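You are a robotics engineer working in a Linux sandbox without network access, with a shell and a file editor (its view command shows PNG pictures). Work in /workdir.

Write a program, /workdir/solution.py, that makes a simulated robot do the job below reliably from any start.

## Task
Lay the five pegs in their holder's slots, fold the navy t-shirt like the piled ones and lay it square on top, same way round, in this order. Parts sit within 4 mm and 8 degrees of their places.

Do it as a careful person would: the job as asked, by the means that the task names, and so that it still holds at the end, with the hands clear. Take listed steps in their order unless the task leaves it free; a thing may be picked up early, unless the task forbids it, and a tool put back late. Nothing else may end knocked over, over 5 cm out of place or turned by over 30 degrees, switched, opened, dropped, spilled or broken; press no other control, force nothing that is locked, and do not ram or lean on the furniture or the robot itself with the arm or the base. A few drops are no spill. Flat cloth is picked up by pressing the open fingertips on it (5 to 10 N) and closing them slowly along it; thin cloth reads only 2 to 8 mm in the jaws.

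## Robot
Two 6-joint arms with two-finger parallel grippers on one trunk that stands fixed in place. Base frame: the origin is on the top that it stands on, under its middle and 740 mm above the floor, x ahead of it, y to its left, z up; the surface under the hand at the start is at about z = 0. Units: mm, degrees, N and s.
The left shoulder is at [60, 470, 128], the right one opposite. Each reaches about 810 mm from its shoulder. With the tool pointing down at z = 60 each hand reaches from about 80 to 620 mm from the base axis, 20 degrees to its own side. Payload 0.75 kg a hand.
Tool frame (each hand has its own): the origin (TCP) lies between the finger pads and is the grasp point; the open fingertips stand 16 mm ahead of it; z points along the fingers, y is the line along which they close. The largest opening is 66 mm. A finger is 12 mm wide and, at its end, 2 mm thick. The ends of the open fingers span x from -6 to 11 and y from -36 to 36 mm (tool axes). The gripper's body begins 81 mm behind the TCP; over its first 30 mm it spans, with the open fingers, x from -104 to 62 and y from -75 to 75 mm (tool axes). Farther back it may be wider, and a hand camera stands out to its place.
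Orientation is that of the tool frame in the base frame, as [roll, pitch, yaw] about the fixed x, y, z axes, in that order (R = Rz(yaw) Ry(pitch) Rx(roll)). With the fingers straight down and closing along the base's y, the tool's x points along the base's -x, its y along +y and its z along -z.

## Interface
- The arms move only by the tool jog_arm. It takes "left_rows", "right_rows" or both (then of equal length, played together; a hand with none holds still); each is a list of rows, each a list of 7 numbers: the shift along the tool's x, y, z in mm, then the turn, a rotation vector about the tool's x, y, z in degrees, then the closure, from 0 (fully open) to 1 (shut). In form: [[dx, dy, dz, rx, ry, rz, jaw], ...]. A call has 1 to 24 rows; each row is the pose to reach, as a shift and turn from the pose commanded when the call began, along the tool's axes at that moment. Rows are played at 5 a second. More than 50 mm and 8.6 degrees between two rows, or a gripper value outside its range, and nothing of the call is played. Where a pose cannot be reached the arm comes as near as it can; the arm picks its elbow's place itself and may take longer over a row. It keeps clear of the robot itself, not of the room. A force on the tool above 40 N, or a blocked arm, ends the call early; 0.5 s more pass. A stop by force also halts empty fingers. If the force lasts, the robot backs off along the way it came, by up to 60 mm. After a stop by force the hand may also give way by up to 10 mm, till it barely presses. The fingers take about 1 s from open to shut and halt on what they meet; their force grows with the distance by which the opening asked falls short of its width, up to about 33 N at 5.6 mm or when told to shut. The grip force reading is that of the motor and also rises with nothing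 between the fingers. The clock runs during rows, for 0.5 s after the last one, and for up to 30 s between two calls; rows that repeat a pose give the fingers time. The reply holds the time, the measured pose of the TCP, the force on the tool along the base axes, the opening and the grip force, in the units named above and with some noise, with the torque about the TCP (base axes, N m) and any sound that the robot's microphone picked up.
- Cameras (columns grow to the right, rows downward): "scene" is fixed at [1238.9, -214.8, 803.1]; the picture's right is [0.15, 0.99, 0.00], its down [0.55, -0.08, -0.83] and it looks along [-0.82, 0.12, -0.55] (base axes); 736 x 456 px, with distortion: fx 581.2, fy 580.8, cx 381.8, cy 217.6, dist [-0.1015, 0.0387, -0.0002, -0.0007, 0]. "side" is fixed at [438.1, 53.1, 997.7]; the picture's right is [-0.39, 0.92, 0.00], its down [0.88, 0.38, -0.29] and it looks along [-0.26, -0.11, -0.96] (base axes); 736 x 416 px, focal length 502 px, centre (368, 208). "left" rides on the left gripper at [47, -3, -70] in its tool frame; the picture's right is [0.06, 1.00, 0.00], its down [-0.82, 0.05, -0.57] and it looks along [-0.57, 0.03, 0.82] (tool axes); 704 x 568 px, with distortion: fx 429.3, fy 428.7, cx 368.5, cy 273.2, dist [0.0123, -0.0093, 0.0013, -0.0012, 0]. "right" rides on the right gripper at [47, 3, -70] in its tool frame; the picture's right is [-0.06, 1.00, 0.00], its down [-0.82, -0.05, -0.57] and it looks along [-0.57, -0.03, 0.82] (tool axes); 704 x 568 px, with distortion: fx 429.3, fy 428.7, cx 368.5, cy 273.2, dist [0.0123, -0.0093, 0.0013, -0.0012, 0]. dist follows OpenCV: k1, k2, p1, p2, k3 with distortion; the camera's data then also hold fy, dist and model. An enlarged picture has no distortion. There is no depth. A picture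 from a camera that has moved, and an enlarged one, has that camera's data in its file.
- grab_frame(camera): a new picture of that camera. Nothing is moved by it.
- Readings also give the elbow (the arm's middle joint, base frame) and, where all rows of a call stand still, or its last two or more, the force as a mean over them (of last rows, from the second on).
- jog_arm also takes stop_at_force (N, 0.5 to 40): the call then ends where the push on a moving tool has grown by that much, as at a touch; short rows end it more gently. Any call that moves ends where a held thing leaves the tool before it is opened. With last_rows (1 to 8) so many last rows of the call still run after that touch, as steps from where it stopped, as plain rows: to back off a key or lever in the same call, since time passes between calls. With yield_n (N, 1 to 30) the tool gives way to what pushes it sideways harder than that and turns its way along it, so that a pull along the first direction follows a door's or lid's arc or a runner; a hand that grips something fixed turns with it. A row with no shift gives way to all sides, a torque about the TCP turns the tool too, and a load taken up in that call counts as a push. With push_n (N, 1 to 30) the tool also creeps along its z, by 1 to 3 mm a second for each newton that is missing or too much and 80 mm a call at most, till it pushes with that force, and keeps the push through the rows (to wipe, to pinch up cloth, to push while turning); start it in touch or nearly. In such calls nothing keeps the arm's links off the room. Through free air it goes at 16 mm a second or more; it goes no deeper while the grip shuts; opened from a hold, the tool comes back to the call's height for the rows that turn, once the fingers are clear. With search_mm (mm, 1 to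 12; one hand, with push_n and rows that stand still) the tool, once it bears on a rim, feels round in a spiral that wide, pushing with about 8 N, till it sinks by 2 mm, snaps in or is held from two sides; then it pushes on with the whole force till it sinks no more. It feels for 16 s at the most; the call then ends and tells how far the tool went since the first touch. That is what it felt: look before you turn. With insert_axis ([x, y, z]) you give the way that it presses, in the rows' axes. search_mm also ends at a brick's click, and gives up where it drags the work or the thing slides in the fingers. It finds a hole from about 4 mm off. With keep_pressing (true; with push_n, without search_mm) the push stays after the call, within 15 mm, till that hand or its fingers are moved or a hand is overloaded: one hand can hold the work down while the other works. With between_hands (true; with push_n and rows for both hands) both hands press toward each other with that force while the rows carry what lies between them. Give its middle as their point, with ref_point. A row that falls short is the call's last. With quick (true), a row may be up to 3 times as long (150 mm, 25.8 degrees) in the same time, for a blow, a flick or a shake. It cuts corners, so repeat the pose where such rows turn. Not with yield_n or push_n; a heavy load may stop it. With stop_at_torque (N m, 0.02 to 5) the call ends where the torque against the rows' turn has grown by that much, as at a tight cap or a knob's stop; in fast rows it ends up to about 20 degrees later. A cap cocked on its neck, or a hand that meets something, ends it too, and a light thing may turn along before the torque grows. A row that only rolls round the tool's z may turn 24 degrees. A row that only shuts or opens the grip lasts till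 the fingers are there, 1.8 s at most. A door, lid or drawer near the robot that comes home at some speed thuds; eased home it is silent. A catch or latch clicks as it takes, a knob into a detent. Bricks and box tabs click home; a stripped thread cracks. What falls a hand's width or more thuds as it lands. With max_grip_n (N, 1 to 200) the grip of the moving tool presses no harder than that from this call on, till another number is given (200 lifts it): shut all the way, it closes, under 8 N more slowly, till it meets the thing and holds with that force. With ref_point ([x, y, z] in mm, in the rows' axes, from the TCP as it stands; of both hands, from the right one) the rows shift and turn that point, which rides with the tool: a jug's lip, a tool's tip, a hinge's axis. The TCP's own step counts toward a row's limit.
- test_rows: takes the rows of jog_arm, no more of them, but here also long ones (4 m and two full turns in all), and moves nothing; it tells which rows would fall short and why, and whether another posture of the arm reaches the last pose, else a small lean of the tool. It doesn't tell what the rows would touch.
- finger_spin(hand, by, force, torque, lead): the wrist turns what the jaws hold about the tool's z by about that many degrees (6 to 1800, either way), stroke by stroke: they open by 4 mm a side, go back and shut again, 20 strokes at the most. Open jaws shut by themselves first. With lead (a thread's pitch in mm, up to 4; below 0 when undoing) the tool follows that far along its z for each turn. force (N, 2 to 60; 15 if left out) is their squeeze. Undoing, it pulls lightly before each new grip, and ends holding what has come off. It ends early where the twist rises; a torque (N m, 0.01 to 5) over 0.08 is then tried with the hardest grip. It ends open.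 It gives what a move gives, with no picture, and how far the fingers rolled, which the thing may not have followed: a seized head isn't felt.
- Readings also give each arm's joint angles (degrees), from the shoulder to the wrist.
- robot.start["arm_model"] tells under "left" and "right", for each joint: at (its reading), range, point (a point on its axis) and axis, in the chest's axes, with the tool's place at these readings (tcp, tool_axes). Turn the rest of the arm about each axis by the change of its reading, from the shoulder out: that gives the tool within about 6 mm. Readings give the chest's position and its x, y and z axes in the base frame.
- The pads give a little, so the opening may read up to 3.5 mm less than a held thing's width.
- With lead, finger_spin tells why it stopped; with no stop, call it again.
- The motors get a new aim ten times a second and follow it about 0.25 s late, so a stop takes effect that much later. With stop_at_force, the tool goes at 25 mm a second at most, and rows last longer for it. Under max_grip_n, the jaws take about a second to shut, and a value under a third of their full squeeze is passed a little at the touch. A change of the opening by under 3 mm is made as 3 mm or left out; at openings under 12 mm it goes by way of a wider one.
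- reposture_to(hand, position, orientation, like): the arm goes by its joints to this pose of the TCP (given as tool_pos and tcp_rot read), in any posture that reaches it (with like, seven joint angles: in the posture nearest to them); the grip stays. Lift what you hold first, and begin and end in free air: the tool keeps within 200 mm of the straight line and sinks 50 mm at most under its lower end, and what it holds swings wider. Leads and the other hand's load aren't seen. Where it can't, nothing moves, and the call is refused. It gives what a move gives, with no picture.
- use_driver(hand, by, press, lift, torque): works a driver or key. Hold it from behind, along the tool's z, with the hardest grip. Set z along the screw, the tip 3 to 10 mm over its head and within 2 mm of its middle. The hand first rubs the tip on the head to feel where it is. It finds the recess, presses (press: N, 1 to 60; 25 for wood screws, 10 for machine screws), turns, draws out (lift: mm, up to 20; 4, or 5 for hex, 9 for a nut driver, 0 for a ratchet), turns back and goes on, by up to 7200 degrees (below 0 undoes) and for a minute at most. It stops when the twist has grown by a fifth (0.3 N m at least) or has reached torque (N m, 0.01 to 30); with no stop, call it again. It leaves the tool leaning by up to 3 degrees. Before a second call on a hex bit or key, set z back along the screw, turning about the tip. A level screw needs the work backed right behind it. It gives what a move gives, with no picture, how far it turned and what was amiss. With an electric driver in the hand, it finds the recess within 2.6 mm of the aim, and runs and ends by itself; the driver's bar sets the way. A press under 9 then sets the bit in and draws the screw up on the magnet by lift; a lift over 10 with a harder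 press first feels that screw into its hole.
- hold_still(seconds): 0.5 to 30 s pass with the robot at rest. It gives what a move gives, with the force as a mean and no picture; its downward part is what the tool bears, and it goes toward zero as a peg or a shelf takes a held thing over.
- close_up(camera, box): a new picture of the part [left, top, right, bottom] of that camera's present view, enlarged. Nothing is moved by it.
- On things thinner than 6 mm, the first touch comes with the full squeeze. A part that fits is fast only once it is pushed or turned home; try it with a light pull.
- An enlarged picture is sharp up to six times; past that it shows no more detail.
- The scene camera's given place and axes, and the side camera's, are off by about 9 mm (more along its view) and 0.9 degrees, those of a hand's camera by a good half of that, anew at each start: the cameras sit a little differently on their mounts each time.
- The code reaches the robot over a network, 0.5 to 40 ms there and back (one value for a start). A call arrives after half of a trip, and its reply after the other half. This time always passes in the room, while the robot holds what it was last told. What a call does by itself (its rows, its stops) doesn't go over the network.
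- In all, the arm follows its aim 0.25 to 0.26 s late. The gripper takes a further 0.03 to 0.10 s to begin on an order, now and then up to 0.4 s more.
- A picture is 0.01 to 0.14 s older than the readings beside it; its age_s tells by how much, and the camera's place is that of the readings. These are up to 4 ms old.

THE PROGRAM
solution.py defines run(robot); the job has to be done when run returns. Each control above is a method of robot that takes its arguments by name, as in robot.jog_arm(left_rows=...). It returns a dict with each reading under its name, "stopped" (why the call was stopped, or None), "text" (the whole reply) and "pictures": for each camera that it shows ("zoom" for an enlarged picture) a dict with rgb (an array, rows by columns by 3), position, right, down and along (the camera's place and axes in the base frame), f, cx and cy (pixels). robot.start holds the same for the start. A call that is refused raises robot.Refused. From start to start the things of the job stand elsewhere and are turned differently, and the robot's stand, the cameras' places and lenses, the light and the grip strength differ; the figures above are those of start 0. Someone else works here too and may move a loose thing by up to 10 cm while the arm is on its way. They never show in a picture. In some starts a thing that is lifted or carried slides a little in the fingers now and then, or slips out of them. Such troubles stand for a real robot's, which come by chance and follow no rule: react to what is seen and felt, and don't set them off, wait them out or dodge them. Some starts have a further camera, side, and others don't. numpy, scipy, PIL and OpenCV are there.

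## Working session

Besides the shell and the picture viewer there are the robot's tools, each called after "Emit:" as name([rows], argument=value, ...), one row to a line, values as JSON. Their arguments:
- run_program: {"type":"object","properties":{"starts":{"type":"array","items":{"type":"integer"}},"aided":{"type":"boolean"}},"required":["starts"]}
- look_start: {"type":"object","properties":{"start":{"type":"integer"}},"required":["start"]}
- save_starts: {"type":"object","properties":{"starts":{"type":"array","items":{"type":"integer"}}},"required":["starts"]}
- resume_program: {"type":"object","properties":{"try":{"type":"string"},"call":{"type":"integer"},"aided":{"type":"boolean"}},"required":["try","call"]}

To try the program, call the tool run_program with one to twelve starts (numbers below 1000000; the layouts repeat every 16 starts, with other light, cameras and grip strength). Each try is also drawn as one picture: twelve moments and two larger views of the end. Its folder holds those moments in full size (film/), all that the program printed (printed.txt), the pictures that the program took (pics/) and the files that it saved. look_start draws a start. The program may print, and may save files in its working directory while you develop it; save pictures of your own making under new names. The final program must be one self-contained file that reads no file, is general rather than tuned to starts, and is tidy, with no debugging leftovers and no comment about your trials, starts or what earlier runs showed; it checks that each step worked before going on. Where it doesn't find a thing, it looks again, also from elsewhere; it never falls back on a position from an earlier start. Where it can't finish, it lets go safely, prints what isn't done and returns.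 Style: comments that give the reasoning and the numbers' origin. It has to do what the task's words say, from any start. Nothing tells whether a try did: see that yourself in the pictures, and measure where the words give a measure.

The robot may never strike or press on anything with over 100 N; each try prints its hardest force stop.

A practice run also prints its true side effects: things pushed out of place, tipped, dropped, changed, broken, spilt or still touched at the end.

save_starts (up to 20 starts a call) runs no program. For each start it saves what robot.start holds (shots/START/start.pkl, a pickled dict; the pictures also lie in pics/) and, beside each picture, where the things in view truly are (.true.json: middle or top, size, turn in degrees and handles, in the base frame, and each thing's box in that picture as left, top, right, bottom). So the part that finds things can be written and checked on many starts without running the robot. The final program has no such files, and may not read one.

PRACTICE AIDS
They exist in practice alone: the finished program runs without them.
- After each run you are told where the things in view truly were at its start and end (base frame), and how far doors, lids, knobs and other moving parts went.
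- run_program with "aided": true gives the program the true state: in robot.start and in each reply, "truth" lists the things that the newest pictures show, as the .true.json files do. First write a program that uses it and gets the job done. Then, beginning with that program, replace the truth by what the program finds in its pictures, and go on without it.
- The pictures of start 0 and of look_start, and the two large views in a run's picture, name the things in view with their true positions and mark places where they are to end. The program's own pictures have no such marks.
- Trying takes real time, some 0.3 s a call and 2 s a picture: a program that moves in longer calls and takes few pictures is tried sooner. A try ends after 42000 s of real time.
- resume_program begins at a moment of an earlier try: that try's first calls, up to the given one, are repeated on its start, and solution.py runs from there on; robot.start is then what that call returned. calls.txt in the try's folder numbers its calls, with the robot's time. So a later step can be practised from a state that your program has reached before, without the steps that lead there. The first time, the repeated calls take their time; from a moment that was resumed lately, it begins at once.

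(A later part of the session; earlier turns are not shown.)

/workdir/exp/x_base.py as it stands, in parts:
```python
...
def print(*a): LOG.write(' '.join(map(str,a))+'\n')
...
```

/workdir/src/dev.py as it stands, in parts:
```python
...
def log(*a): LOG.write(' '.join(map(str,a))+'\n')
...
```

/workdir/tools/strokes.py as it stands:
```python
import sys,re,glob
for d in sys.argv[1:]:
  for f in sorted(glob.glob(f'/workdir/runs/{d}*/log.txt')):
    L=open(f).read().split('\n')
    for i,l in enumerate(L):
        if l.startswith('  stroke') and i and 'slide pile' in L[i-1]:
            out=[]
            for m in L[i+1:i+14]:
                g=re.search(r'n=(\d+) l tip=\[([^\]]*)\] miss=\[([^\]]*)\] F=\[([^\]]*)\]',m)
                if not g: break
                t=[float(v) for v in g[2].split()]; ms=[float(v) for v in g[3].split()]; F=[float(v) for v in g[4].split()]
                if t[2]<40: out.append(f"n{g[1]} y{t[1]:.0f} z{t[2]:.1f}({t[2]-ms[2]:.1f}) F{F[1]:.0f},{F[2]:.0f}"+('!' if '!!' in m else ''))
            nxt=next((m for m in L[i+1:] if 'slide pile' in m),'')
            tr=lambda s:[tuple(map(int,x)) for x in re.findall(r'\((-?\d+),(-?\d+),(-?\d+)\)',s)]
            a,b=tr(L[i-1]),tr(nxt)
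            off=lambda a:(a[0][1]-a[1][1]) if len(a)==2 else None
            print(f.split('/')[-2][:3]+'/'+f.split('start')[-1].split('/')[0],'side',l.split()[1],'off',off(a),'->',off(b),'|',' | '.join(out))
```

```bash
cd /workdir && grep -E "in hand|aside|^peg|dip" runs/068_start40/log.txt | sed -n 20,90p | cut -c1-120; echo; grep -h -A1 "in hand" runs/0[0-6]*/log.txt | awk '/in hand/ && ($3<=0.74 || $4<=0.89) {l=$0; getline; print l " || " substr($0,1,40)}' | sort | uniq | cut -c1-150 | head -70
```

```text
  dip [-0.8  0.3 -0.9] 0.6
peg [267.5  91.7   0. ] 125 right (12.121526606323055, 304.8682351222886, -10, 0)
  in hand 0.84 0.88 [-0.7  0.1  0.5] [-0.  -3.5 -2.2]
  aside [200.  50.]
peg [199.   49.8   0. ] 123 right (2.1909571490755093, 122.66914097705317, 0, 0)
  in hand 0.89 0.87 [-0.7  0.2  0.7] [-0.   1.   0.7]
  aside [200.  50.]
peg [198.1  51.5   0. ] 123 right (2.200312817167981, 123.17914788064566, 0, 0)
  in hand 0.89 0.87 [-0.6  0.2  0.7] [-0.   1.2  0.6]
  aside [200.  50.]
peg [198.2  55.6   0. ] 124 right (2.2127279262215405, 123.77481755661945, 0, 0)
  in hand 0.89 0.86 [-0.4  0.2  0.5] [0.  0.9 0.4]
  aside [200.  50.]
peg [199.3  55.4   0. ] 126 right (2.276996985290058, 126.23526017357388, 0, 0)
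  in hand 0.89 0.87 [0.7 0.3 0.7] [-0.   0.9  1.1]
  aside [200.  50.]
peg [200.2  55.7   0. ] 127 right (2.309405541043577, 127.44459732363848, 0, 0)
  in hand 0.9 0.88 [0.2 0.2 4.4] [-0.   1.   0.5]
  aside [200.  50.]
peg [199.3  53.1   0. ] 130 right (2.3655703683086893, 129.7113112131842, 0, 0)
  in hand 0.89 0.87 [-0.4  0.3  0.9] [-0.   1.   0.9]
  aside [200.  50.]
peg [197.   52.9   0. ] 128 right (2.328572618180887, 128.46584051562138, 0, 0)
  in hand 0.89 0.87 [-0.3  0.1  0.7] [0.  0.9 0.2]
  aside [200.  50.]
peg [197.5  54.8   0. ] 129 right (2.3360352032613036, 128.7636227138749, 0, 0)
  in hand 0.89 0.87 [-0.4 -0.1  0.4] [-0.   1.  -0.9]
  aside [200.  50.]
peg [197.6  56.5   0. ] 128 right (2.3215043424716724, 128.21741909909662, 0, 0)
  in hand 0.89 0.87 [-0.9 -0.1  0.6] [ 0.   1.1 -1. ]
  aside [200.  50.]
peg [198.5  54.3   0. ] 126 right (2.27492630006629, 126.20325724498178, 0, 0)
  in hand 0.89 0.87 [-0.2 -0.1  0.8] [ 0.   1.  -0.7]
  aside [200.  50.]
peg [198.8  53.9   0. ] 126 right (2.2689829710488154, 125.91802101483287, 0, 0)
  in hand 0.89 0.87 [1.  0.4 0.6] [-0.   0.8  1.2]
  aside [200.  50.]
peg [198.4  55.9   0. ] 127 right (2.2904222689124722, 126.87159190108025, 0, 0)
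  in hand 0.89 0.87 [ 0.4 -0.   4.8] [-0.   0.6 -0.7]
  aside [200.  50.]
peg [198.8  55.8   0. ] 127 right (2.299456987013793, 127.1927175809445, 0, 0)
  in hand 0.89 0.88 [0.9 0.  2.2] [-0.   0.5 -0.4]
  aside [200.  50.]
peg [197.6  53.1   0. ] 130 right (2.3659869262143745, 129.90419418670146, 0, 0)
  in hand 0.89 0.87 [-0.3  0.2  0.4] [-0.   1.   0.5]
  aside [200.  50.]
peg [197.7  53.7   0. ] 128 right (2.3075823448068875, 127.57615368779746, 0, 0)
  in hand 0.89 0.87 [-1.6 -0.   0.7] [ 0.   0.7 -0.4]
  aside [200.  50.]
peg [199.6  54.2   0. ] 127 right (2.2956569866355663, 126.90946086631378, 0, 0)
  in hand 0.89 0.89 [-0.5  0.2 -0.1] [-0.   2.7  0.5]
  in hand 0.81 0.92 [ 0.4 -0.  -1.2] [ 0.  -1.2  0.1]
  dip [-0.1  0.2  1.2] -1.2

  in hand 0.32 0.89 [ 35.2   0.6 -23. ] [ 0.   0.6 -0.6] || PRINT pegs: the peg lies askew in the fi
  in hand 0.37 0.94 [ 28.2   1.2 -26.5] [ -0.1 -13.1   0.4] || PRINT pegs: the peg lies askew in the fi
  in hand 0.47 0.86 [-8.  -0.2  5.8] [0.  4.6 0.4] || PRINT pegs: the peg lies askew in the fi
  in hand 0.52 0.7 [-13.5   0.6   8.5] [-0.1 14.3 -0. ] ||   servo [-10.4   0.5  45.6] [-12.7   0.3
  in hand 0.53 0.95 [ 2.2 -0.3 -0.4] [ 0.  -1.5 -0.1] || PRINT pegs: the holder is hidden or gone
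  in hand 0.56 0.66 [-1.  -0.  -0.4] [-0.   5.7  0.3] ||   servo [-13.2   0.7  30.7] [-13.5   0.2
  in hand 0.57 0.6 [-0.  -0.   0.7] [-0.   1.  -0.8] || PRINT pegs: the holder is hidden or gone
  in hand 0.57 0.65 [ 0.1 -0.1  1.3] [-0.1 -1.  -0.1] ||   servo [-12.1   1.7  24. ] [-12.2  -1.3
  in hand 0.57 0.66 [ 0.2 -0.4  0.7] [ 0.1 -0.7 -0.7] ||   servo [-11.6   1.7  25.9] [-11.7  -2.1
  in hand 0.57 0.68 [0.3 0.4 3. ] [-0.  -0.4  0.6] ||   servo [-12.4 -33.3  24.1] [-12.5 -32.5
  in hand 0.57 0.74 [ 0.  -0.1  1.1] [-0.1 -0.4  0.1] ||   servo [-12.7 -32.5  21.9] [-12.7 -35.1
  in hand 0.58 0.65 [0.1 0.  0.4] [-0.1 -0.7 -0.1] ||   servo [-13.1   1.7  25.4] [-13.2  -1.5
  in hand 0.58 0.67 [ 0.  -0.1 -0.2] [ 0.2  2.2 -0.1] ||   servo [-10.6   1.1  25.7] [-10.7  -2.1
  in hand 0.58 0.67 [ 0.1  0.1 -1.1] [0.  1.6 0.1] ||   servo [-10.5   1.5  25.7] [-10.5  -1.9
  in hand 0.58 0.67 [-0.4 -0.1 -0.9] [-0.   0.2  0. ] ||   servo [-10.8   1.4  26. ] [-10.8  -2. 
  in hand 0.58 0.71 [-6.3 -1.5 17.2] [ 0.1 25.3  3.3] ||     t=554.6 w=941 #509 n=6 r tip=[ 213.7
  in hand 0.58 0.85 [ 29.9   0.3 -11.6] [  0.  -25.4  -1.1] ||     t=274.0 w=549 #199 n=24 l tip=[417. 
  in hand 0.58 0.95 [2.6 0.  2.5] [ 0.  -4.3  0.5] ||   servo [ 8.3 -0.1 17.8] [ 8.1 -1.5 23.2
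  in hand 0.6 0.62 [-14.   -0.1   8.7] [-0.   2.4  2.5] ||     t=578.5 w=967 #527 n=6 r tip=[ 215.8
  in hand 0.6 0.64 [ 0.1 -0.2  0.1] [-0.   0.4 -0.3] ||   servo [-13.2   1.9  25.3] [-13.2  -0.4
  in hand 0.6 0.64 [-0.1 -0.2 -0.6] [-0.   1.5 -0.4] ||   servo [-12.    1.8  24.9] [-12.1  -1.2
  in hand 0.6 0.65 [ 0.  -0.2 -0.1] [-0.1  0.5 -0.3] ||   servo [-12.2   1.9  25.1] [-12.3  -0.8
  in hand 0.6 0.66 [ 0.8 -0.4  0.4] [ 0.   0.2 -0.2] ||   servo [-12.    1.6  24.9] [-12.    0.3
  in hand 0.6 0.86 [-0.6  0.   0.3] [-0.   2.   0.2] ||   servo [-6.9 -1.  18.9] [-7.   2.1 16.3
  in hand 0.61 0.69 [-0.8  0.4 -0.5] [-0.3  4.9  0.4] ||   servo [-12.3   1.5  25.9] [-12.6  -1.5
  in hand 0.61 0.88 [ 0.5  0.1 -0.8] [-0.   1.9  0. ] ||   servo [-5.5 -1.4 18. ] [-5.7  2.7 15.7
  in hand 0.61 0.92 [ 0.  -0.1  0.3] [ 0.  -0.3 -0.3] ||   servo [-1.4  1.  18.4] [-1.4  0.6 18.3
  in hand 0.62 0.73 [-0.4  0.1  0.5] [-0.   2.8  0.1] ||   servo [-13.4 -32.4  24.2] [-13.5 -35.5
  in hand 0.62 0.89 [-0.8 -0.1  0.5] [ 0.   0.6 -0.1] ||   servo [-5.5 -1.4 18.3] [-5.6  1.9 17.6
  in hand 0.62 0.92 [-0.3  0.  -0.4] [-0.   0.4  0.1] ||   servo [-1.6  0.9 18.4] [-1.6  1.  17.7
  in hand 0.62 0.92 [0.2 0.  0.2] [ 0. -0. -0.] ||   servo [-1.3  0.1 18.4] [-1.3  0.6 18.4
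  in hand 0.62 0.93 [0.1 0.  0.1] [ 0.  -0.7 -0. ] ||   servo [ 0.1  0.3 18.9] [ 0.1  0.  19.5
  in hand 0.62 0.93 [1.4 0.1 2.1] [ 0.  -1.4  0.3] ||   servo [ 1.6 -0.2 18.7] [ 1.5  0.5 20.4
  in hand 0.62 0.95 [1.3 0.1 1.5] [ 0.  -2.8  0.7] ||   servo [ 5.5  0.3 17.9] [ 5.4 -0.  21. 
  in hand 0.63 0.91 [-0.  -0.   0.4] [ 0.  -0.1  0. ] ||   servo [-1.5  0.5 18.2] [-1.5  0.4 18.3
  in hand 0.63 0.91 [-1.9  0.3  0.3] [-0.  1.  0.] ||   servo [-4.4 -0.7 18.5] [-4.5  1.7 17.6
  in hand 0.63 0.92 [ 0.  -0.2 -0.1] [ 0.   0.6 -0.3] ||   servo [-1.6  1.  18.8] [-1.6  0.9 17.5
  in hand 0.63 0.92 [-0.1 -0.   0.2] [-0.  -0.5  0. ] ||   servo [-1.1  0.3 18.4] [-1.1  0.3 18.8
  in hand 0.63 0.92 [-0.3  0.   0. ] [ 0.  -0.8 -0.1] ||   servo [-0.4  0.8 18.4] [-0.4 -0.1 18.4
  in hand 0.63 0.95 [4.8 0.4 6.5] [ 0.1 -3.5  1.2] ||   servo [ 3.8  0.1 15.5] [ 3.7  1.8 19.6
  in hand 0.64 0.91 [ 0.1 -0.   0.2] [0.  0.2 0.1] ||   servo [-1.7  0.4 18.3] [-1.7  0.6 17.5
  in hand 0.64 0.91 [-0.3  0.  -0.2] [-0.   0.4  0.1] ||   servo [-2.1  0.4 18.2] [-2.1  0.9 17.1
  in hand 0.64 0.91 [-0.3  0.1 -0.2] [-0.   0.4  0.1] ||   servo [-1.8  0.5 18.2] [-1.8  1.1 17.5
  in hand 0.65 0.72 [17.7 -0.1 19.6] [  0.1 -33.5   0.1] ||   servo [ 3.  -8.5 25.3] [-10.4  -0.   6
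  in hand 0.65 0.76 [-5.8  0.  16.9] [-0.  22.   0.8] ||   servo [-1.9 -1.4 80.3] [-7.5  0.1 51.6
  in hand 0.65 0.92 [-0.1 -0.1  0.4] [ 0.  -0.6 -0.1] ||   servo [ 0.9  1.1 17.5] [ 0.9  1.2 17.1
  in hand 0.65 0.94 [1.9 0.2 4.5] [0.  0.8 0.9] ||   servo [ 1.   0.5 17.8] [ 1.   1.4 16.4
  in hand 0.66 0.98 [-0.1  0.   0.1] [-0.  -0.2  0.1] || PRINT pegs: the holder is hidden or gone
  in hand 0.67 0.91 [-4.8 -0.3  8.6] [-0.   6.1 -0.4] ||   servo [-4.2  0.3 20.5] [-4.6  0.  12.6
  in hand 0.67 0.96 [-0.   0.  -0.1] [ 0.   0.3 -0. ] ||   servo [15.2 -0.5 47. ] [15.2 -0.3 46.6
  in hand 0.67 0.96 [-0.7  0.1 -0.8] [-0.   0.2  0.1] ||   servo [15.1  0.5 45.4] [15.1  0.2 45.1
  in hand 0.67 0.98 [-4.8 -0.  -0.1] [-0.  -7.2 -0.5] ||     t=458.9 w=840 #431 n=5 r tip=[ 281.8
  in hand 0.68 0.79 [-0.5 -0.1  0.5] [ 0.  -9.3 -0.2] ||   servo [ 2.5  2.1 43. ] [ 1.5  2.1 55.3
  in hand 0.68 0.81 [-7.8 -0.2 -1.1] [ 0. -1. -0.] ||   servo [12.8 23.4 45.7] [-3.1  3.8 87.8
  in hand 0.68 0.82 [ 14.8  -0.1 -12.5] [  0.1 -48.1   1.5] ||     t=312.9 w=588 #225 n=19 r tip=[ 338.
  in hand 0.68 0.95 [0.3 0.  0.2] [ 0. -0.  0.] ||   servo [-1.3  0.4 27.6] [-1.3  0.6 27.4
  in hand 0.68 0.96 [ 0.  -0.   0.1] [ 0.  -0.1  0. ] ||   servo [-37.7  -1.4  50.6] [-37.7  -2. 
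  in hand 0.68 0.97 [-0.   0.  -0.3] [0.  0.1 0. ] ||   servo [14.6 -1.9 49.6] [14.5 -0.6 49.9
  in hand 0.69 0.89 [4.1 0.2 2.6] [-0.   1.9 -0.5] ||   servo [ 4.3  1.3 12.9] [ 4.2  0.3 10.2
  in hand 0.69 0.93 [ 0.3 -0.   0.7] [ 0.  -0.6  0. ] || PRINT pegs: the holder is hidden or gone
  in hand 0.7 0.87 [ 3.7 -0.1 -2.5] [-0.   5.1  0.7] ||   servo [-0.8  0.3 17.7] [-1.2  4.  11. 
  in hand 0.7 0.94 [-0.6  0.2 -0.4] [-0.  -1.5 -0.4] || PRINT pegs: the holder is hidden or gone
  in hand 0.7 0.94 [-0.6 -0.2 -0.1] [ 0.   0.7 -0.1] ||   servo [-2.1  0.5 17.1] [-2.1  1.7 16.4
  in hand 0.7 0.95 [1.7 0.  1.7] [ 0. -0.  0.] ||     t=276.8 w=602 #241 n=9 r tip=[ 320.1
  in hand 0.7 0.99 [-1.8  0.1 -0.1] [-0.1  7.3  0.6] ||   servo [ 0.   1.2 14.6] [-0.5  1.7  5.6
  in hand 0.71 0.81 [ 0.1 -0.  -0.5] [-0.   0.9 -0.1] ||   servo [36.3 13.9 50.3] [ 21.6 -13.4  8
  in hand 0.71 0.81 [-0.1  0.  -0.1] [-0.   0.5 -0. ] ||   servo [33.5 19.2 48.2] [18.6 -6.9 85.2
  in hand 0.71 0.82 [ 0.1 -0.  -0.1] [-0.   0.3 -0.1] ||   servo [33.2 18.1 48.8] [18.2 -8.6 85.4
  in hand 0.71 0.82 [-0.   0.   0.1] [-0.   1.  -0.1] ||   servo [32.5 20.1 48.5] [17.3 -5.8 85.9
  in hand 0.71 0.84 [ 0.4 -0.1 -0.2] [0.  0.5 0. ] ||   servo [36.1 10.8 48.2] [ 21.2 -15.8  8
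```

```bash
cd /workdir && cat tools/crop.py tools/mont.py; ls runs/068_start27/chart* | tail -12; ls runs/068_start36/chart* | tail -8; grep -A40 "DONE stack" runs/068_start36/log.txt | grep -v -E "^    (t=)" | cut -c1-150
```

```text
#!/usr/bin/env python3
"""crop.py cols width x0 x1 y0 y1 charts... : crops of chart jpgs (mm)"""
import sys,cv2,os
sys.path.insert(0,'/workdir/tools')
from mont import mont
cols,w,x0,x1,y0,y1=map(int,sys.argv[1:7]); fs=sys.argv[7:]
ims=[cv2.resize(cv2.imread(f)[(x0-30)//2:(x1-30)//2,(y0+640)//2:(y1+640)//2],None,fx=3,fy=3,interpolation=cv2.INTER_CUBIC) for f in fs]
cv2.imwrite('/workdir/v/m.png',mont(ims,cols,w,[f.split('/')[-2][:3]+f.split('/')[-2][9:]+' '+os.path.basename(f)[6:-4] for f in fs]))
#!/usr/bin/env python3
"""mont.py out cols width files..."""
import sys, cv2, numpy as np, os
def mont(ims, cols, w, labels=None):
    out=[]
    for k,im in enumerate(ims):
        im=cv2.resize(im,(w,int(round(im.shape[0]*w/im.shape[1]))),interpolation=cv2.INTER_AREA)
        if labels: cv2.putText(im,labels[k],(4,16),0,0.5,(0,0,0),3); cv2.putText(im,labels[k],(4,16),0,0.5,(0,255,255),1)
        out.append(im)
    rows=[]
    for i in range(0,len(out),cols):
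        r=out[i:i+cols]; h=max(x.shape[0] for x in r)
        R=np.zeros((h,w*cols,3),np.uint8)
        for j,x in enumerate(r): R[:x.shape[0],j*w:(j+1)*w]=x
        rows.append(R)
    return np.vstack(rows)
if __name__=='__main__':
    fs=sys.argv[4:]
    cv2.imwrite(sys.argv[1],mont([cv2.imread(f) for f in fs],int(sys.argv[2]),int(sys.argv[3]),[os.path.basename(f)[:-4] for f in fs]))
runs/068_start27/chart_308_25.jpg
runs/068_start27/chart_326_26.jpg
runs/068_start27/chart_341_27.jpg
runs/068_start27/chart_344_28.jpg
runs/068_start27/chart_352_29.jpg
runs/068_start27/chart_362_30.jpg
runs/068_start27/chart_368_31.jpg
runs/068_start27/chart_372_32.jpg
runs/068_start27/chart_388_33.jpg
runs/068_start27/chart_392_34.jpg
runs/068_start27/chart_401_35.jpg
runs/068_start27/chart_408_36.jpg
runs/068_start36/chart_398_32.jpg
runs/068_start36/chart_401_33.jpg
runs/068_start36/chart_409_34.jpg
runs/068_start36/chart_416_35.jpg
runs/068_start36/chart_420_36.jpg
runs/068_start36/chart_436_37.jpg
runs/068_start36/chart_440_38.jpg
runs/068_start36/chart_449_39.jpg
==== DONE stack t 721.1 w 2758
friction [2.5 7.7 5.3 2.8 4.2 2.5] [ 0.1  0.4 -0.1  0.4 -0.7 -0.4]
SAVED stack after call 431
    pic 434 left
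    pic 436 left
STACK [-7.1 -1.4 15.8  0.1] [22.9  1.5] 9.162462144317686   
    pic 437 scene
    pic 438 scene
    pic 440 left
  pile [314.3 287.6] -2.6 [ 2.9  6.9 10. ]
  slide pile [314.3 287.6] -2.6 60 
  stroke 2 [258.5 285.2] 8
    pic 449 left
  pile [266.3 292. ] 1.6 [ 6.5 12.4 16.4]
  slide pile [266.3 292. ] 1.6 18 
    pic 452 right
    pic 454 right
  slot 0 0.85 [-39.6  -1.   -2.2] [36.3 -3.4 -4.6]
  slot 1 0.8 [38.3 -0.6 -3.6] [-37.7  -0.6  -1.7]
  slot 2 0.8 [-38.8  -0.7  -3.1] [37.2 -0.1 -3.3]
  slot 3 0.78 [-37.7   1.5  -1.2] [38.2  1.5  2.7]
  slot 4 0.82 [38.7  0.   1.1] [-37.3  -0.1   1.9]
filled [np.False_, np.True_, np.True_, np.True_, np.True_] [ 443.2 -393.9    0. ] 132.5 
    pic 457 right
```

```bash
cd /workdir && python3 - <<'EOF'
import glob,re,numpy as np
R=[]
for f in sorted(glob.glob('runs/0*/log.txt')):
    n=int(f[5:8])
    if n<13: continue
    for l in open(f):
        m=re.match(r'  in hand ([\d.]+) ([\d.]+) \[([^\]]*)\] \[([^\]]*)\]',l)
        if m: R.append((f[5:16],float(m[1]),float(m[2]),np.array(m[3].split(),float),np.array(m[4].split(),float)))
print(len(R), np.percentile([r[1] for r in R],[1,5,25,50]), np.percentile([r[2] for r in R],[1,5,25,50]))
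for r in R:
    if (r[1]<=.75 or r[2]<=.89) and not (r[0]=='068_start40' and r[1]>=.89): print(*r)
EOF
for r in 40 27 36 37; do n=$(grep -B1 "^STACK" runs/068_start$r/log.txt | head -1 | awk '{print $2}'); ls runs/068_start$r/chart_${n}_*; ls runs/068_start$r/chart* | tail -1; done > /tmp/l.txt; python3 tools/crop.py 4 400 130 530 130 650 $(sed -n '1~2p' /tmp/l.txt) $(sed -n '2~2p' /tmp/l.txt)
```

```text
420 [0.79 0.8  0.83 0.86] [0.81 0.87 0.92 0.94]
013_start2/ 0.81 0.89 [ 0.2 -1.3 10.5] [ -0.  -12.4  -3.8]
013_start3/ 0.82 0.84 [0.3 0.3 1.2] [ 0.1 -2.1 -0. ]
013_start5/ 0.87 0.87 [-0.3  0.3  1.7] [ 0.  -0.8 -1.3]
038_start10 0.84 0.87 [-6.  -0.1 -0.5] [ 0.  -1.2  0.1]
038_start10 0.77 0.87 [-5.2 -0.4  9.5] [ 0.1 13.3  2. ]
038_start10 0.83 0.87 [-0.2 -0.1  0.3] [0.  0.6 0.4]
038_start10 0.83 0.86 [-0.4 -0.2  1.2] [0.1 3.  0.8]
038_start10 0.85 0.82 [-0.5 -0.2  0.6] [ 0.  -0.6 -0.1]
038_start8/ 0.81 0.82 [0.2 0.3 0.4] [ 0.  -0.5  0.2]
039_start12 0.84 0.84 [0.2 0.2 0.4] [-0.  -0.7 -0.2]
039_start12 0.81 0.79 [-1.6 -0.7  9.7] [-0.1 18.4  2. ]
039_start12 0.92 0.89 [1.  0.1 4.3] [-0.1 -0.2  0.2]
039_start12 0.82 0.84 [-0.6 -0.5  3.1] [0.3 5.9 0.4]
054_start12 0.8 0.77 [-1.7 -0.7 11. ] [ 0.  17.6  1.3]
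054_start12 0.78 0.81 [-1.9 -0.6  5.4] [ 0.2 11.7  1.5]
054_start12 0.84 0.84 [-0.  -0.4  2. ] [0.1 4.4 0.2]
054_start12 0.88 0.86 [-4.2 -0.  -7.2] [ 0.1 12.1 -1.2]
054_start12 0.87 0.87 [-4.8  0.1 -7. ] [ 0.1 12.6 -0.1]
054_start12 0.87 0.87 [-4.9 -0.1 -7.3] [ 0.1 12.8 -1.2]
055_start12 0.84 0.85 [0.1 0.2 0.4] [-0.  -0.6 -0.2]
055_start12 0.77 0.81 [ 2.8 -0.9  8.5] [ 0.4 21.9  3.3]
062_start12 0.82 0.77 [-1.7 -0.5  7. ] [ 0.  16.8  1.7]
062_start12 0.91 0.88 [ 1.2 -0.   3.2] [-0.1 -1.1  0.3]
062_start12 0.79 0.78 [-0.4 -0.6  5.8] [ 0.4 12.   1.7]
064_start18 0.83 0.89 [ 0.5 -0.1 -1. ] [ 0.  -0.6  0.1]
064_start19 0.84 0.87 [0.  0.1 0.1] [ 0.1 -0.1  0.1]
065_start20 0.84 0.85 [ 0.9 -0.3 12.4] [ -0.1 -19.9  -0.6]
066_start24 0.83 0.88 [ 1.9 -0.1  2. ] [-0.  -0.6  0. ]
066_start24 0.81 0.87 [ 2.2 -0.8 12.1] [ -0.2 -22.1  -1.8]
066_start24 0.88 0.87 [0.5 0.1 2. ] [-0.2 -4.5  0.4]
066_start24 0.88 0.82 [-0.5  0.3  0.5] [0.  1.  1.1]
066_start25 0.89 0.87 [-1.  -0.2  3.7] [ 0.   0.3 -0. ]
066_start25 0.85 0.88 [-0.1 -0.1 -0. ] [-0.   0.1 -0.1]
066_start26 0.75 0.81 [-2.4 -0.9  9.3] [ 0.2 12.2  1.3]
066_start26 0.84 0.86 [-0.5 -0.1  2.2] [ 0.  -0.1  0.2]
066_start26 0.83 0.88 [ 0.1 -0.1 -0.4] [ 0.  -0.5  0.2]
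066_start26 0.85 0.88 [-0.3 -0.3  1.2] [0.1 1.5 0.1]
068_start27 0.87 0.89 [0.1 0.1 3.1] [-0.  -3.5 -0.3]
068_start27 0.82 0.89 [ 0.1 -0.1  0.4] [0.  0.9 0.3]
068_start36 0.82 0.87 [ 2.  -0.1 12.5] [ -0.1 -19.4  -0.6]
068_start40 0.82 0.88 [ 1.1 -1.3 12.1] [  0.1 -20.5  -2.9]
068_start40 0.84 0.88 [-0.7  0.1  0.5] [-0.  -3.5 -2.2]
```

View /workdir/v/m.png

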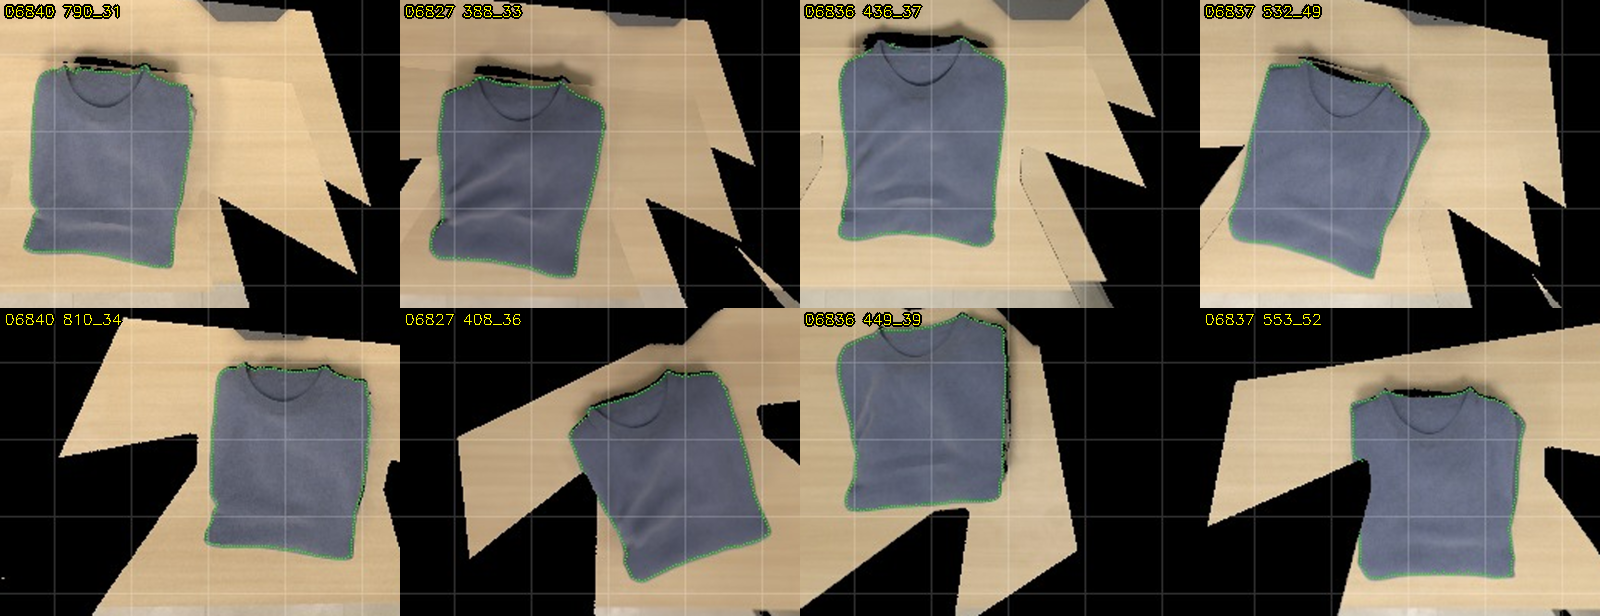

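```bash
cd /workdir && for r in 068_start40 068_start37 068_start36 066_start25 066_start26 066_start23; do echo "== $r"; awk '/^SAVED state/{exit} /^  slot/{a[$2]=$0} END{for(k=0;k<5;k++)print "before",a[k]}' runs/$r/log.txt; grep -E "slide holder" runs/$r/log.txt | cut -c1-80; grep -E "^  slot" runs/$r/log.txt | tail -5; grep -E "^filled" runs/$r/log.txt | tail -1 | grep -o "TRUE.*"; done
```

```text
== 068_start40
before   slot 0 0.88 [38.4  0.4  1.4] [-37.6  -0.    0.7]
before   slot 1 0.89 [-38.7  -0.6  -0. ] [37.2 -0.2  1.9]
before   slot 2 0.89 [38.8 -0.1  0.7] [-37.2  -0.1   0.3]
before   slot 3 0.89 [-37.6  -0.6  -0.9] [38.3 -1.9  2.8]
before   slot 4 0.86 [39.  -0.1  1. ] [-37.    0.4   0.6]
  slide holder [ 377.6 -318.8] 174.9 70 
  slide holder [ 370.4 -395. ] 174.6 -6 
  slide holder [ 370.5 -395. ] 174.6 73 
  slide holder [ 373.7 -361.4] 174.3 39 
  slide holder [ 378.1 -314.8] 174.2 0 
  slot 0 0.87 [37.8  0.2 -0.1] [-38.1   3.1  -0.3]
  slot 1 0.89 [-37.9  -0.1  -1.4] [37.9  3.4  2.3]
  slot 2 0.88 [37.4  0.7  1.3] [-38.6   1.1   0.3]
  slot 3 0.89 [-37.8   0.2  -0.1] [38.  -5.2 -0.1]
  slot 4 0.84 [38.7 -0.3  1.2] [-37.3  -1.5   1.8]
== 068_start37
before   slot 0 0.82 [-38.9  -0.    0.8] [37.1  0.3  1.4]
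before   slot 1 0.87 [38.7  0.3  3.1] [-37.1  -3.6   0.6]
before   slot 2 0.88 [-38.4   0.5  -0.9] [37.6  0.8  1.6]
before   slot 3 0.88 [38.4  1.1  0.9] [-37.6   2.2  -1. ]
before   slot 4 0.89 [-38.2   0.2  -1.3] [37.7 -2.7  1.9]
  slide holder [ 316.9 -252.3] 166.5 141 
  slide holder [ 280.3 -407. ] 166.1 -14 
  slide holder [ 280.4 -406.9] 166.1 -13 
  slide holder [ 280.7 -406.5] 166.1 154 
  slide holder [ 317.7 -253.1] 165.4 -2 
  slot 0 0.83 [-37.5  -0.6  -1.9] [38.2  4.1  2.8]
  slot 1 0.84 [37.2  0.2 -0.4] [-38.8  -1.1  -0.8]
  slot 2 0.85 [-36.3   1.3  -0.4] [39.6  1.6  3.7]
  slot 3 0.83 [37.6  0.4  1.5] [-38.4  -2.2  -0.1]
  slot 4 0.84 [-38.   -0.4   0.1] [37.8 -5.2  0.4]
== 068_start36
before   slot 0 0.86 [-38.9   0.1  -0.5] [37.1 -0.3  0.3]
before   slot 1 0.84 [38.9  0.3 -0.9] [-37.1   0.4   0.1]
before   slot 2 0.84 [-38.2  -0.2  -1.4] [37.8  0.2 -0.4]
before   slot 3 0.82 [-38.    1.6  -0.9] [38.   1.3  0.3]
before   slot 4 0.85 [38.4  0.1  0.4] [-37.6   0.    1.1]
  slide holder [ 442.9 -393.8] 132.4 -4 
  slot 0 0.85 [-38.8  -0.5  -1.6] [37.1 -2.6 -2.8]
  slot 1 0.83 [38.7 -1.  -3.8] [-37.3  -0.4  -0.9]
  slot 2 0.82 [-38.   -0.6  -2.2] [38.  -0.4 -1.9]
  slot 3 0.81 [-38.    1.4  -1.1] [38.   1.3  1.2]
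  slot 4 0.85 [38.4  0.1  0.5] [-37.6   0.2   2.4]
== 066_start25
before   slot 0 0.85 [38.6  0.4  0.2] [-37.4   0.3   1.2]
before   slot 1 0.85 [38.7  0.5 -0.1] [-37.3   1.    1.7]
before   slot 2 0.87 [37.8 -0.5 -0.2] [-38.1  -0.4   1.6]
before   slot 3 0.88 [-38.4   1.    1. ] [37.6  0.8  1.7]
before   slot 4 0.89 [-38.6   0.    1.2] [37.4 -0.   1.1]
  slide holder [ 435.4 -229.3] 79.5 129 TRUE (435,-225,79)
  slide holder [ 413.1 -373.4] 79.9 -16 TRUE (411,-371,80)
  slide holder [ 413.  -373.4] 79.9 142 TRUE (411,-371,80)
  slide holder [ 438.5 -231. ] 80.8 0 TRUE (437,-226,80)
  slot 0 0.8 [36.8 -0.4 -1.4] [-39.1   3.1   1.1]
  slot 1 0.81 [36.7  0.5 -0.6] [-39.2   3.3   2.8]
  slot 2 0.85 [36.7 -0.4  0.6] [-39.3  -0.3   0.7]
  slot 3 0.88 [-38.9  -0.    0.5] [37.1  0.2  2.9]
  slot 4 0.89 [-39.   -0.7   0.7] [37.  -1.2  2.3]
TRUE -1,-1,z14,t0 -1,33,z14,t0 -1,-66,z14,t0 -1,66,z14,t0 -1,-32,z14,t0
== 066_start26
before   slot 0 0.86 [-38.2  -0.3  -1.7] [37.8 -1.1 -1.9]
before   slot 1 0.87 [-38.2  -1.4  -0.9] [37.8 -1.4 -1.2]
before   slot 2 0.87 [-38.8   1.5   1.3] [37.2  0.8  1.2]
before   slot 3 0.87 [-38.5  -0.4   0.6] [37.4 -1.9 -0. ]
before   slot 4 0.89 [38.8  0.4  1.3] [-37.2   0.4   2.8]
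  slide holder [ 343.  -323.5] 109.0 46 TRUE (343,-325,-72)
  slide holder [ 363.5 -381.6] 108.9 -13 TRUE (364,-384,-72)
  slide holder [ 363.8 -381.8] 108.9 58 TRUE (364,-384,-72)
  slide holder [ 343.1 -323. ] 108.4 -3 TRUE (344,-324,-72)
  slot 0 0.85 [-38.6  -0.5  -2.3] [37.4  0.4 -1.3]
  slot 1 0.86 [-38.5  -0.8  -1.8] [37.4  1.5  0.6]
  slot 2 0.87 [-39.1   1.2   1.3] [36.9  0.7  0.6]
  slot 3 0.87 [-38.8  -0.7   0.3] [37.1 -2.8 -0.9]
  slot 4 0.89 [36.4 -0.3  0.2] [-39.5  -2.3   2.7]
TRUE 1,33,z14,t0 1,-1,z14,t0 1,65,z14,t0 1,-66,z14,t0 1,-31,z14,t0
== 066_start23
before   slot 0 0.82 [38.6  0.   0.3] [-37.4  -0.5   2.5]
before   slot 1 0.85 [-39.3   0.2   2.4] [36.7  1.2  0.2]
before   slot 2 0.88 [38.2  0.1  0.6] [-37.8   0.5   0.8]
before   slot 3 0.91 [38.5  1.4 -0.1] [-37.5   1.7   0.1]
before   slot 4 0.91 [-38.4  -0.5   0.6] [37.6  0.2 -0.1]
  slide holder [ 293.3 -338.8] 84.8 12 TRUE (290,-337,85)
  slide holder [ 293.2 -338.6] 84.9 12 TRUE (290,-337,85)
  slide holder [ 291.9 -359.5] 84.7 -9 TRUE (288,-358,85)
  slide holder [ 291.5 -359.7] 84.7 -9 TRUE (288,-358,85)
  slide holder [ 291.6 -359.4] 84.7 -9 TRUE (288,-358,85)
  slide holder [ 292.  -359.4] 84.8 17 TRUE (288,-358,85)
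  slide holder [ 292.8 -342.5] 84.8 0 TRUE (290,-340,85)
  slot 0 0.72 [37.7 -0.7 -0.2] [-38.3  -1.   -0.5]
  slot 1 0.82 [-39.1   0.1  -0.9] [36.9  1.1  1.7]
  slot 2 0.85 [37.7 -0.4  0. ] [-38.2   0.5   2.4]
  slot 3 0.86 [37.7  0.6  1.4] [-38.3   0.6   3.1]
  slot 4 0.89 [-39.1  -0.7   1.1] [36.9 -1.3  2.4]
TRUE 0,0,z14,t0 -2,-33,z14,t0 0,34,z14,t0 0,67,z14,t0 -1,-68,z14,t0
```

```bash
cd /workdir && python3 - <<'EOF'
import cv2,numpy as np
ims=[cv2.imread(f'runs/068_start{r}/film.png')[200:600] for r in (27,36,37)]
cv2.imwrite('v/m.png',np.vstack(ims))
EOF
python3 tools/strokes.py 068 | cut -c1-200 | tail -40; python3 tools/pinches.py 068 | head -24; grep -B12 -A3 "hold no peg" runs/068_start36/log.txt | cut -c1-170
```

```text
068/27 side 3 off None -> None | n2 y632 z2.7(5.5) F1,2 | n1 y631 z5.1(5.5) F0,-4 | n5 y553 z9.7(5.5) F3,8 | n5 y478 z10.6(5.5) F6,10
068/27 side 3 off None -> None | n2 y506 z2.5(5.5) F0,3 | n1 y507 z4.0(5.5) F-1,-1 | n1 y510 z4.1(5.5) F-1,-1 | n1 y510 z4.2(5.5) F1,-2 | n4 y436 z6.7(5.5) F2,3 | n3 y389 z9.0(5.5) F4,4
068/27 side 3 off None -> None | n2 y427 z4.5(5.5) F1,2 | n2 y383 z2.2(5.5) F1,-1
068/27 side 1 off None -> None | n2 y139 z9.8(8.5) F-1,2 | n1 y138 z9.1(8.5) F5,0 | n4 y210 z8.6(8.5) F-5,-2 | n4 y268 z8.0(8.5) F-4,-2 | n4 y327 z8.3(8.5) F-3,-2
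068/27 side 1 off None -> None | n2 y298 z9.9(8.5) F0,2 | n1 y296 z8.1(8.5) F4,0 | n5 y399 z6.2(8.5) F-2,-2
068/36 side 0 off None -> None | n2 y275 z2.4(5.5) F-1,1 | n1 y274 z4.0(5.5) F2,-3 | n1 y271 z5.4(5.5) F2,-1 | n5 y284 z5.5(5.5) F3,0
068/36 side 1 off None -> None | n2 y166 z4.8(5.5) F-1,1 | n5 y252 z5.6(5.5) F-3,-1 | n4 y308 z6.0(5.5) F-4,-2
068/36 side 3 off None -> None | n2 y560 z7.5(5.5) F0,2 | n1 y559 z4.9(5.5) F-3,1 | n4 y488 z9.1(5.5) F4,2 | n4 y434 z10.9(5.5) F5,7
068/36 side 3 off None -> None | n2 y465 z6.9(5.5) F0,2 | n1 y465 z5.5(5.5) F1,-1 | n4 y397 z7.5(5.5) F8,12
068/36 side 2 off None -> None | n2 y303 z5.2(8.5) F-0,1 | n1 y304 z5.9(8.5) F-1,0 | n1 y305 z5.5(8.5) F-1,-1 | n1 y304 z7.2(8.5) F-2,-2 | n5 y326 z8.2(8.5) F-2,-0
068/37 side 3 off None -> None | n2 y587 z8.8(5.5) F-0,2 | n1 y586 z6.3(5.5) F-0,1 | n4 y518 z10.4(5.5) F2,3
068/37 side 3 off None -> None | n2 y546 z4.1(5.5) F-0,2 | n1 y545 z4.2(5.5) F0,-2 | n4 y474 z7.5(5.5) F4,8 | n4 y412 z8.4(5.5) F7,11
068/37 side 3 off None -> None | n2 y440 z4.7(5.5) F0,2 | n2 y397 z2.8(5.5) F2,-1
068/37 side 1 off None -> None | n2 y153 z3.6(8.5) F0,6 | n1 y153 z3.6(8.5) F-2,-2 | n1 y152 z6.5(8.5) F-3,-2 | n1 y152 z7.7(8.5) F-4,-2 | n5 y237 z5.2(8.5) F-4,-2 | n4 y297 z6.9(8.5) F-4,-1
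068/37 side 1 off None -> None | n2 y260 z5.8(8.5) F0,1 | n1 y259 z7.3(8.5) F-1,-3 | n4 y333 z7.7(8.5) F-4,-2
068/40 side 3 off None -> None | n2 y665 z6.2(5.5) F1,1 | n4 y601 z11.1(5.5) F6,5
068/40 side 3 off None -> None | n2 y624 z5.4(5.5) F1,2 | n5 y545 z10.7(5.5) F4,6
068/40 side 3 off None -> None | n2 y573 z4.3(5.5) F1,2 | n1 y570 z4.0(5.5) F0,-2 | n1 y570 z6.8(5.5) F0,-2 | n4 y501 z10.7(5.5) F5,4
068/40 side 3 off None -> None | n2 y528 z6.0(5.5) F0,2 | n4 y458 z9.4(5.5) F5,7 | n4 y402 z10.0(5.5) F9,15
068/40 side 3 off None -> None | n2 y425 z3.0(5.5) F0,2 | n1 y429 z4.7(5.5) F-0,-2 | n2 y383 z7.4(5.5) F4,6
068/40 side 1 off None -> None | n2 y137 z9.4(8.5) F0,1 | n5 y221 z6.6(8.5) F-5,0 | n5 y289 z7.8(8.5) F-4,-2 | n4 y345 z11.6(8.5) F-4,2 | n4 y399 z13.4(8.5) F-7,5
068/40 side 2 off None -> None | n2 y476 z6.9(7.0) F-0,2 | n4 y490 z8.1(8.5) F-0,-1 | n3 y501 z13.5(8.5) F-1,6
('corner', 'left', 'first') 16 empty 0 thin 0 5.6 4.0 4.0 3.2 4.7 3.7 4.0 5.0 6.5 4.0 4.5 3.2 5.5 4.4 3.8 3.2
('corner', 'right', 'first') 15 empty 0 thin 0 4.4 3.6 3.6 3.7 5.6 4.7 3.5 4.5 4.5 3.8 4.8 3.8 4.9 4.6 4.0
('cuff', 'left', 'first') 4 empty 0 thin 0 2.8 2.8 2.2 2.9
('cuff', 'right', 'first') 4 empty 0 thin 0 2.8 2.5 3.8 3.0
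('half', 'left', 'again') 1 empty 0 thin 0 2.3
('half', 'left', 'first') 4 empty 1 thin 0 2.8 3.7 3.0 0.0
('half', 'right', 'again') 3 empty 0 thin 0 5.2 4.5 4.2
('half', 'right', 'first') 4 empty 0 thin 1 1.6 2.8 2.0 2.1
('hem', 'left', 'first') 4 empty 0 thin 0 4.4 2.8 4.0 2.5
('hem', 'right', 'first') 4 empty 0 thin 1 3.2 1.2 2.0 2.7
('shoulder', 'left', 'again') 2 empty 0 thin 0 7.0 4.5
('shoulder', 'left', 'first') 5 empty 0 thin 0 5.6 4.7 6.2 5.2 4.0
('shoulder', 'right', 'again') 2 empty 0 thin 0 5.0 3.0
('shoulder', 'right', 'first') 5 empty 0 thin 0 3.2 5.0 2.0 4.8 3.6
('stack', 'left', 'first') 4 empty 0 thin 0 7.2 8.7 8.0 8.4
('stack', 'right', 'first') 4 empty 0 thin 0 8.0 7.8 7.8 6.7
('shoulder', 'left', 'again') 7.0 [7.1, 6.5, 7.3] 8.6 3.0
('shoulder', 'left', 'again') 4.5 [6.0, 6.2, 6.9] 8.0 2.9
('shoulder', 'left', 'first') 5.6 [6.1, 6.1, 6.8] 7.6 2.7
('shoulder', 'left', 'first') 4.7 [7.7, 5.9, 7.0] 8.7 3.3
('shoulder', 'left', 'first') 6.2 [9.3, 9.1, 9.9] 10.0 3.7
('shoulder', 'left', 'first') 5.2 [7.4, 7.2, 8.1] 7.0 2.8
('shoulder', 'left', 'first') 4.0 [4.7, 3.7, 4.2] 7.5 2.7
('shoulder', 'right', 'again') 5.0 [7.3, 4.5, 7.5] 8.5 3.0
filled [np.True_, False, False, False, False] [ 443.1 -393.6    0. ] 131.7 
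    pic 65 scene
peg [ 386.4 -231.     0. ] -36 right (2.7983933404025034, -35.72566939218964, 0, 0)
    t=138.3 w=161 #66 n=1 r tip=[ 387.4 -445.9  150.9] miss=[ 0.6 -0.6 -0.4] F=[ 3.1 -0.1  0.9] w=66.0
    t=141.7 w=163 #67 n=14 r tip=[ 362.9 -211.    65.6] miss=[2.  1.6 3.3] F=[1.4 1.3 1.8] w=66.0
    pic 68 right
  sighted [ 387.7 -231.6    0. ] -35.7 None
    t=142.7 w=164 #69 n=2 r tip=[ 383.4 -227.8   24.6] miss=[ 0.6  0.3 -0.9] F=[1.2 0.5 2. ] w=32.2
    t=143.6 w=165 #70 n=2 r tip=[ 383.  -228.2    6.1] miss=[ 0.2 -0.1 -1.4] F=[0.1 0.6 1.6] w=32.2
    t=144.8 w=166 #71 n=1 r tip=[ 382.9 -228.5    7.5] miss=[ 0.1 -0.4  0. ] F=[-2.7 -1.  -0.5] w=0.0
    t=145.7 w=167 #72 n=2 r tip=[ 383.9 -227.3   46.4] miss=[ 1.1  0.8 -1.1] F=[-0.5  0.3 -3. ] w=0.0
    pic 73 right
PRINT Pegs: the fingers hold no peg
    t=146.5 w=168 #74 n=1 l tip=[270.5 500.1 301. ] miss=[0.5 0.1 1. ] F=[2.7 0.3 2.6] w=66.0
    t=147.7 w=168 #75 n=1 r tip=[ 384.  -228.1   46.2] miss=[ 1.1 -0.  -1.3] F=[ 2.7  1.5 -0.5] w=30.1
    t=148.8 w=169 #76 n=3 r tip=[ 384.1 -227.8  127.6] miss=[ 1.2  0.3 -2.4] F=[-0.6  0.  -2. ] w=30.1
```

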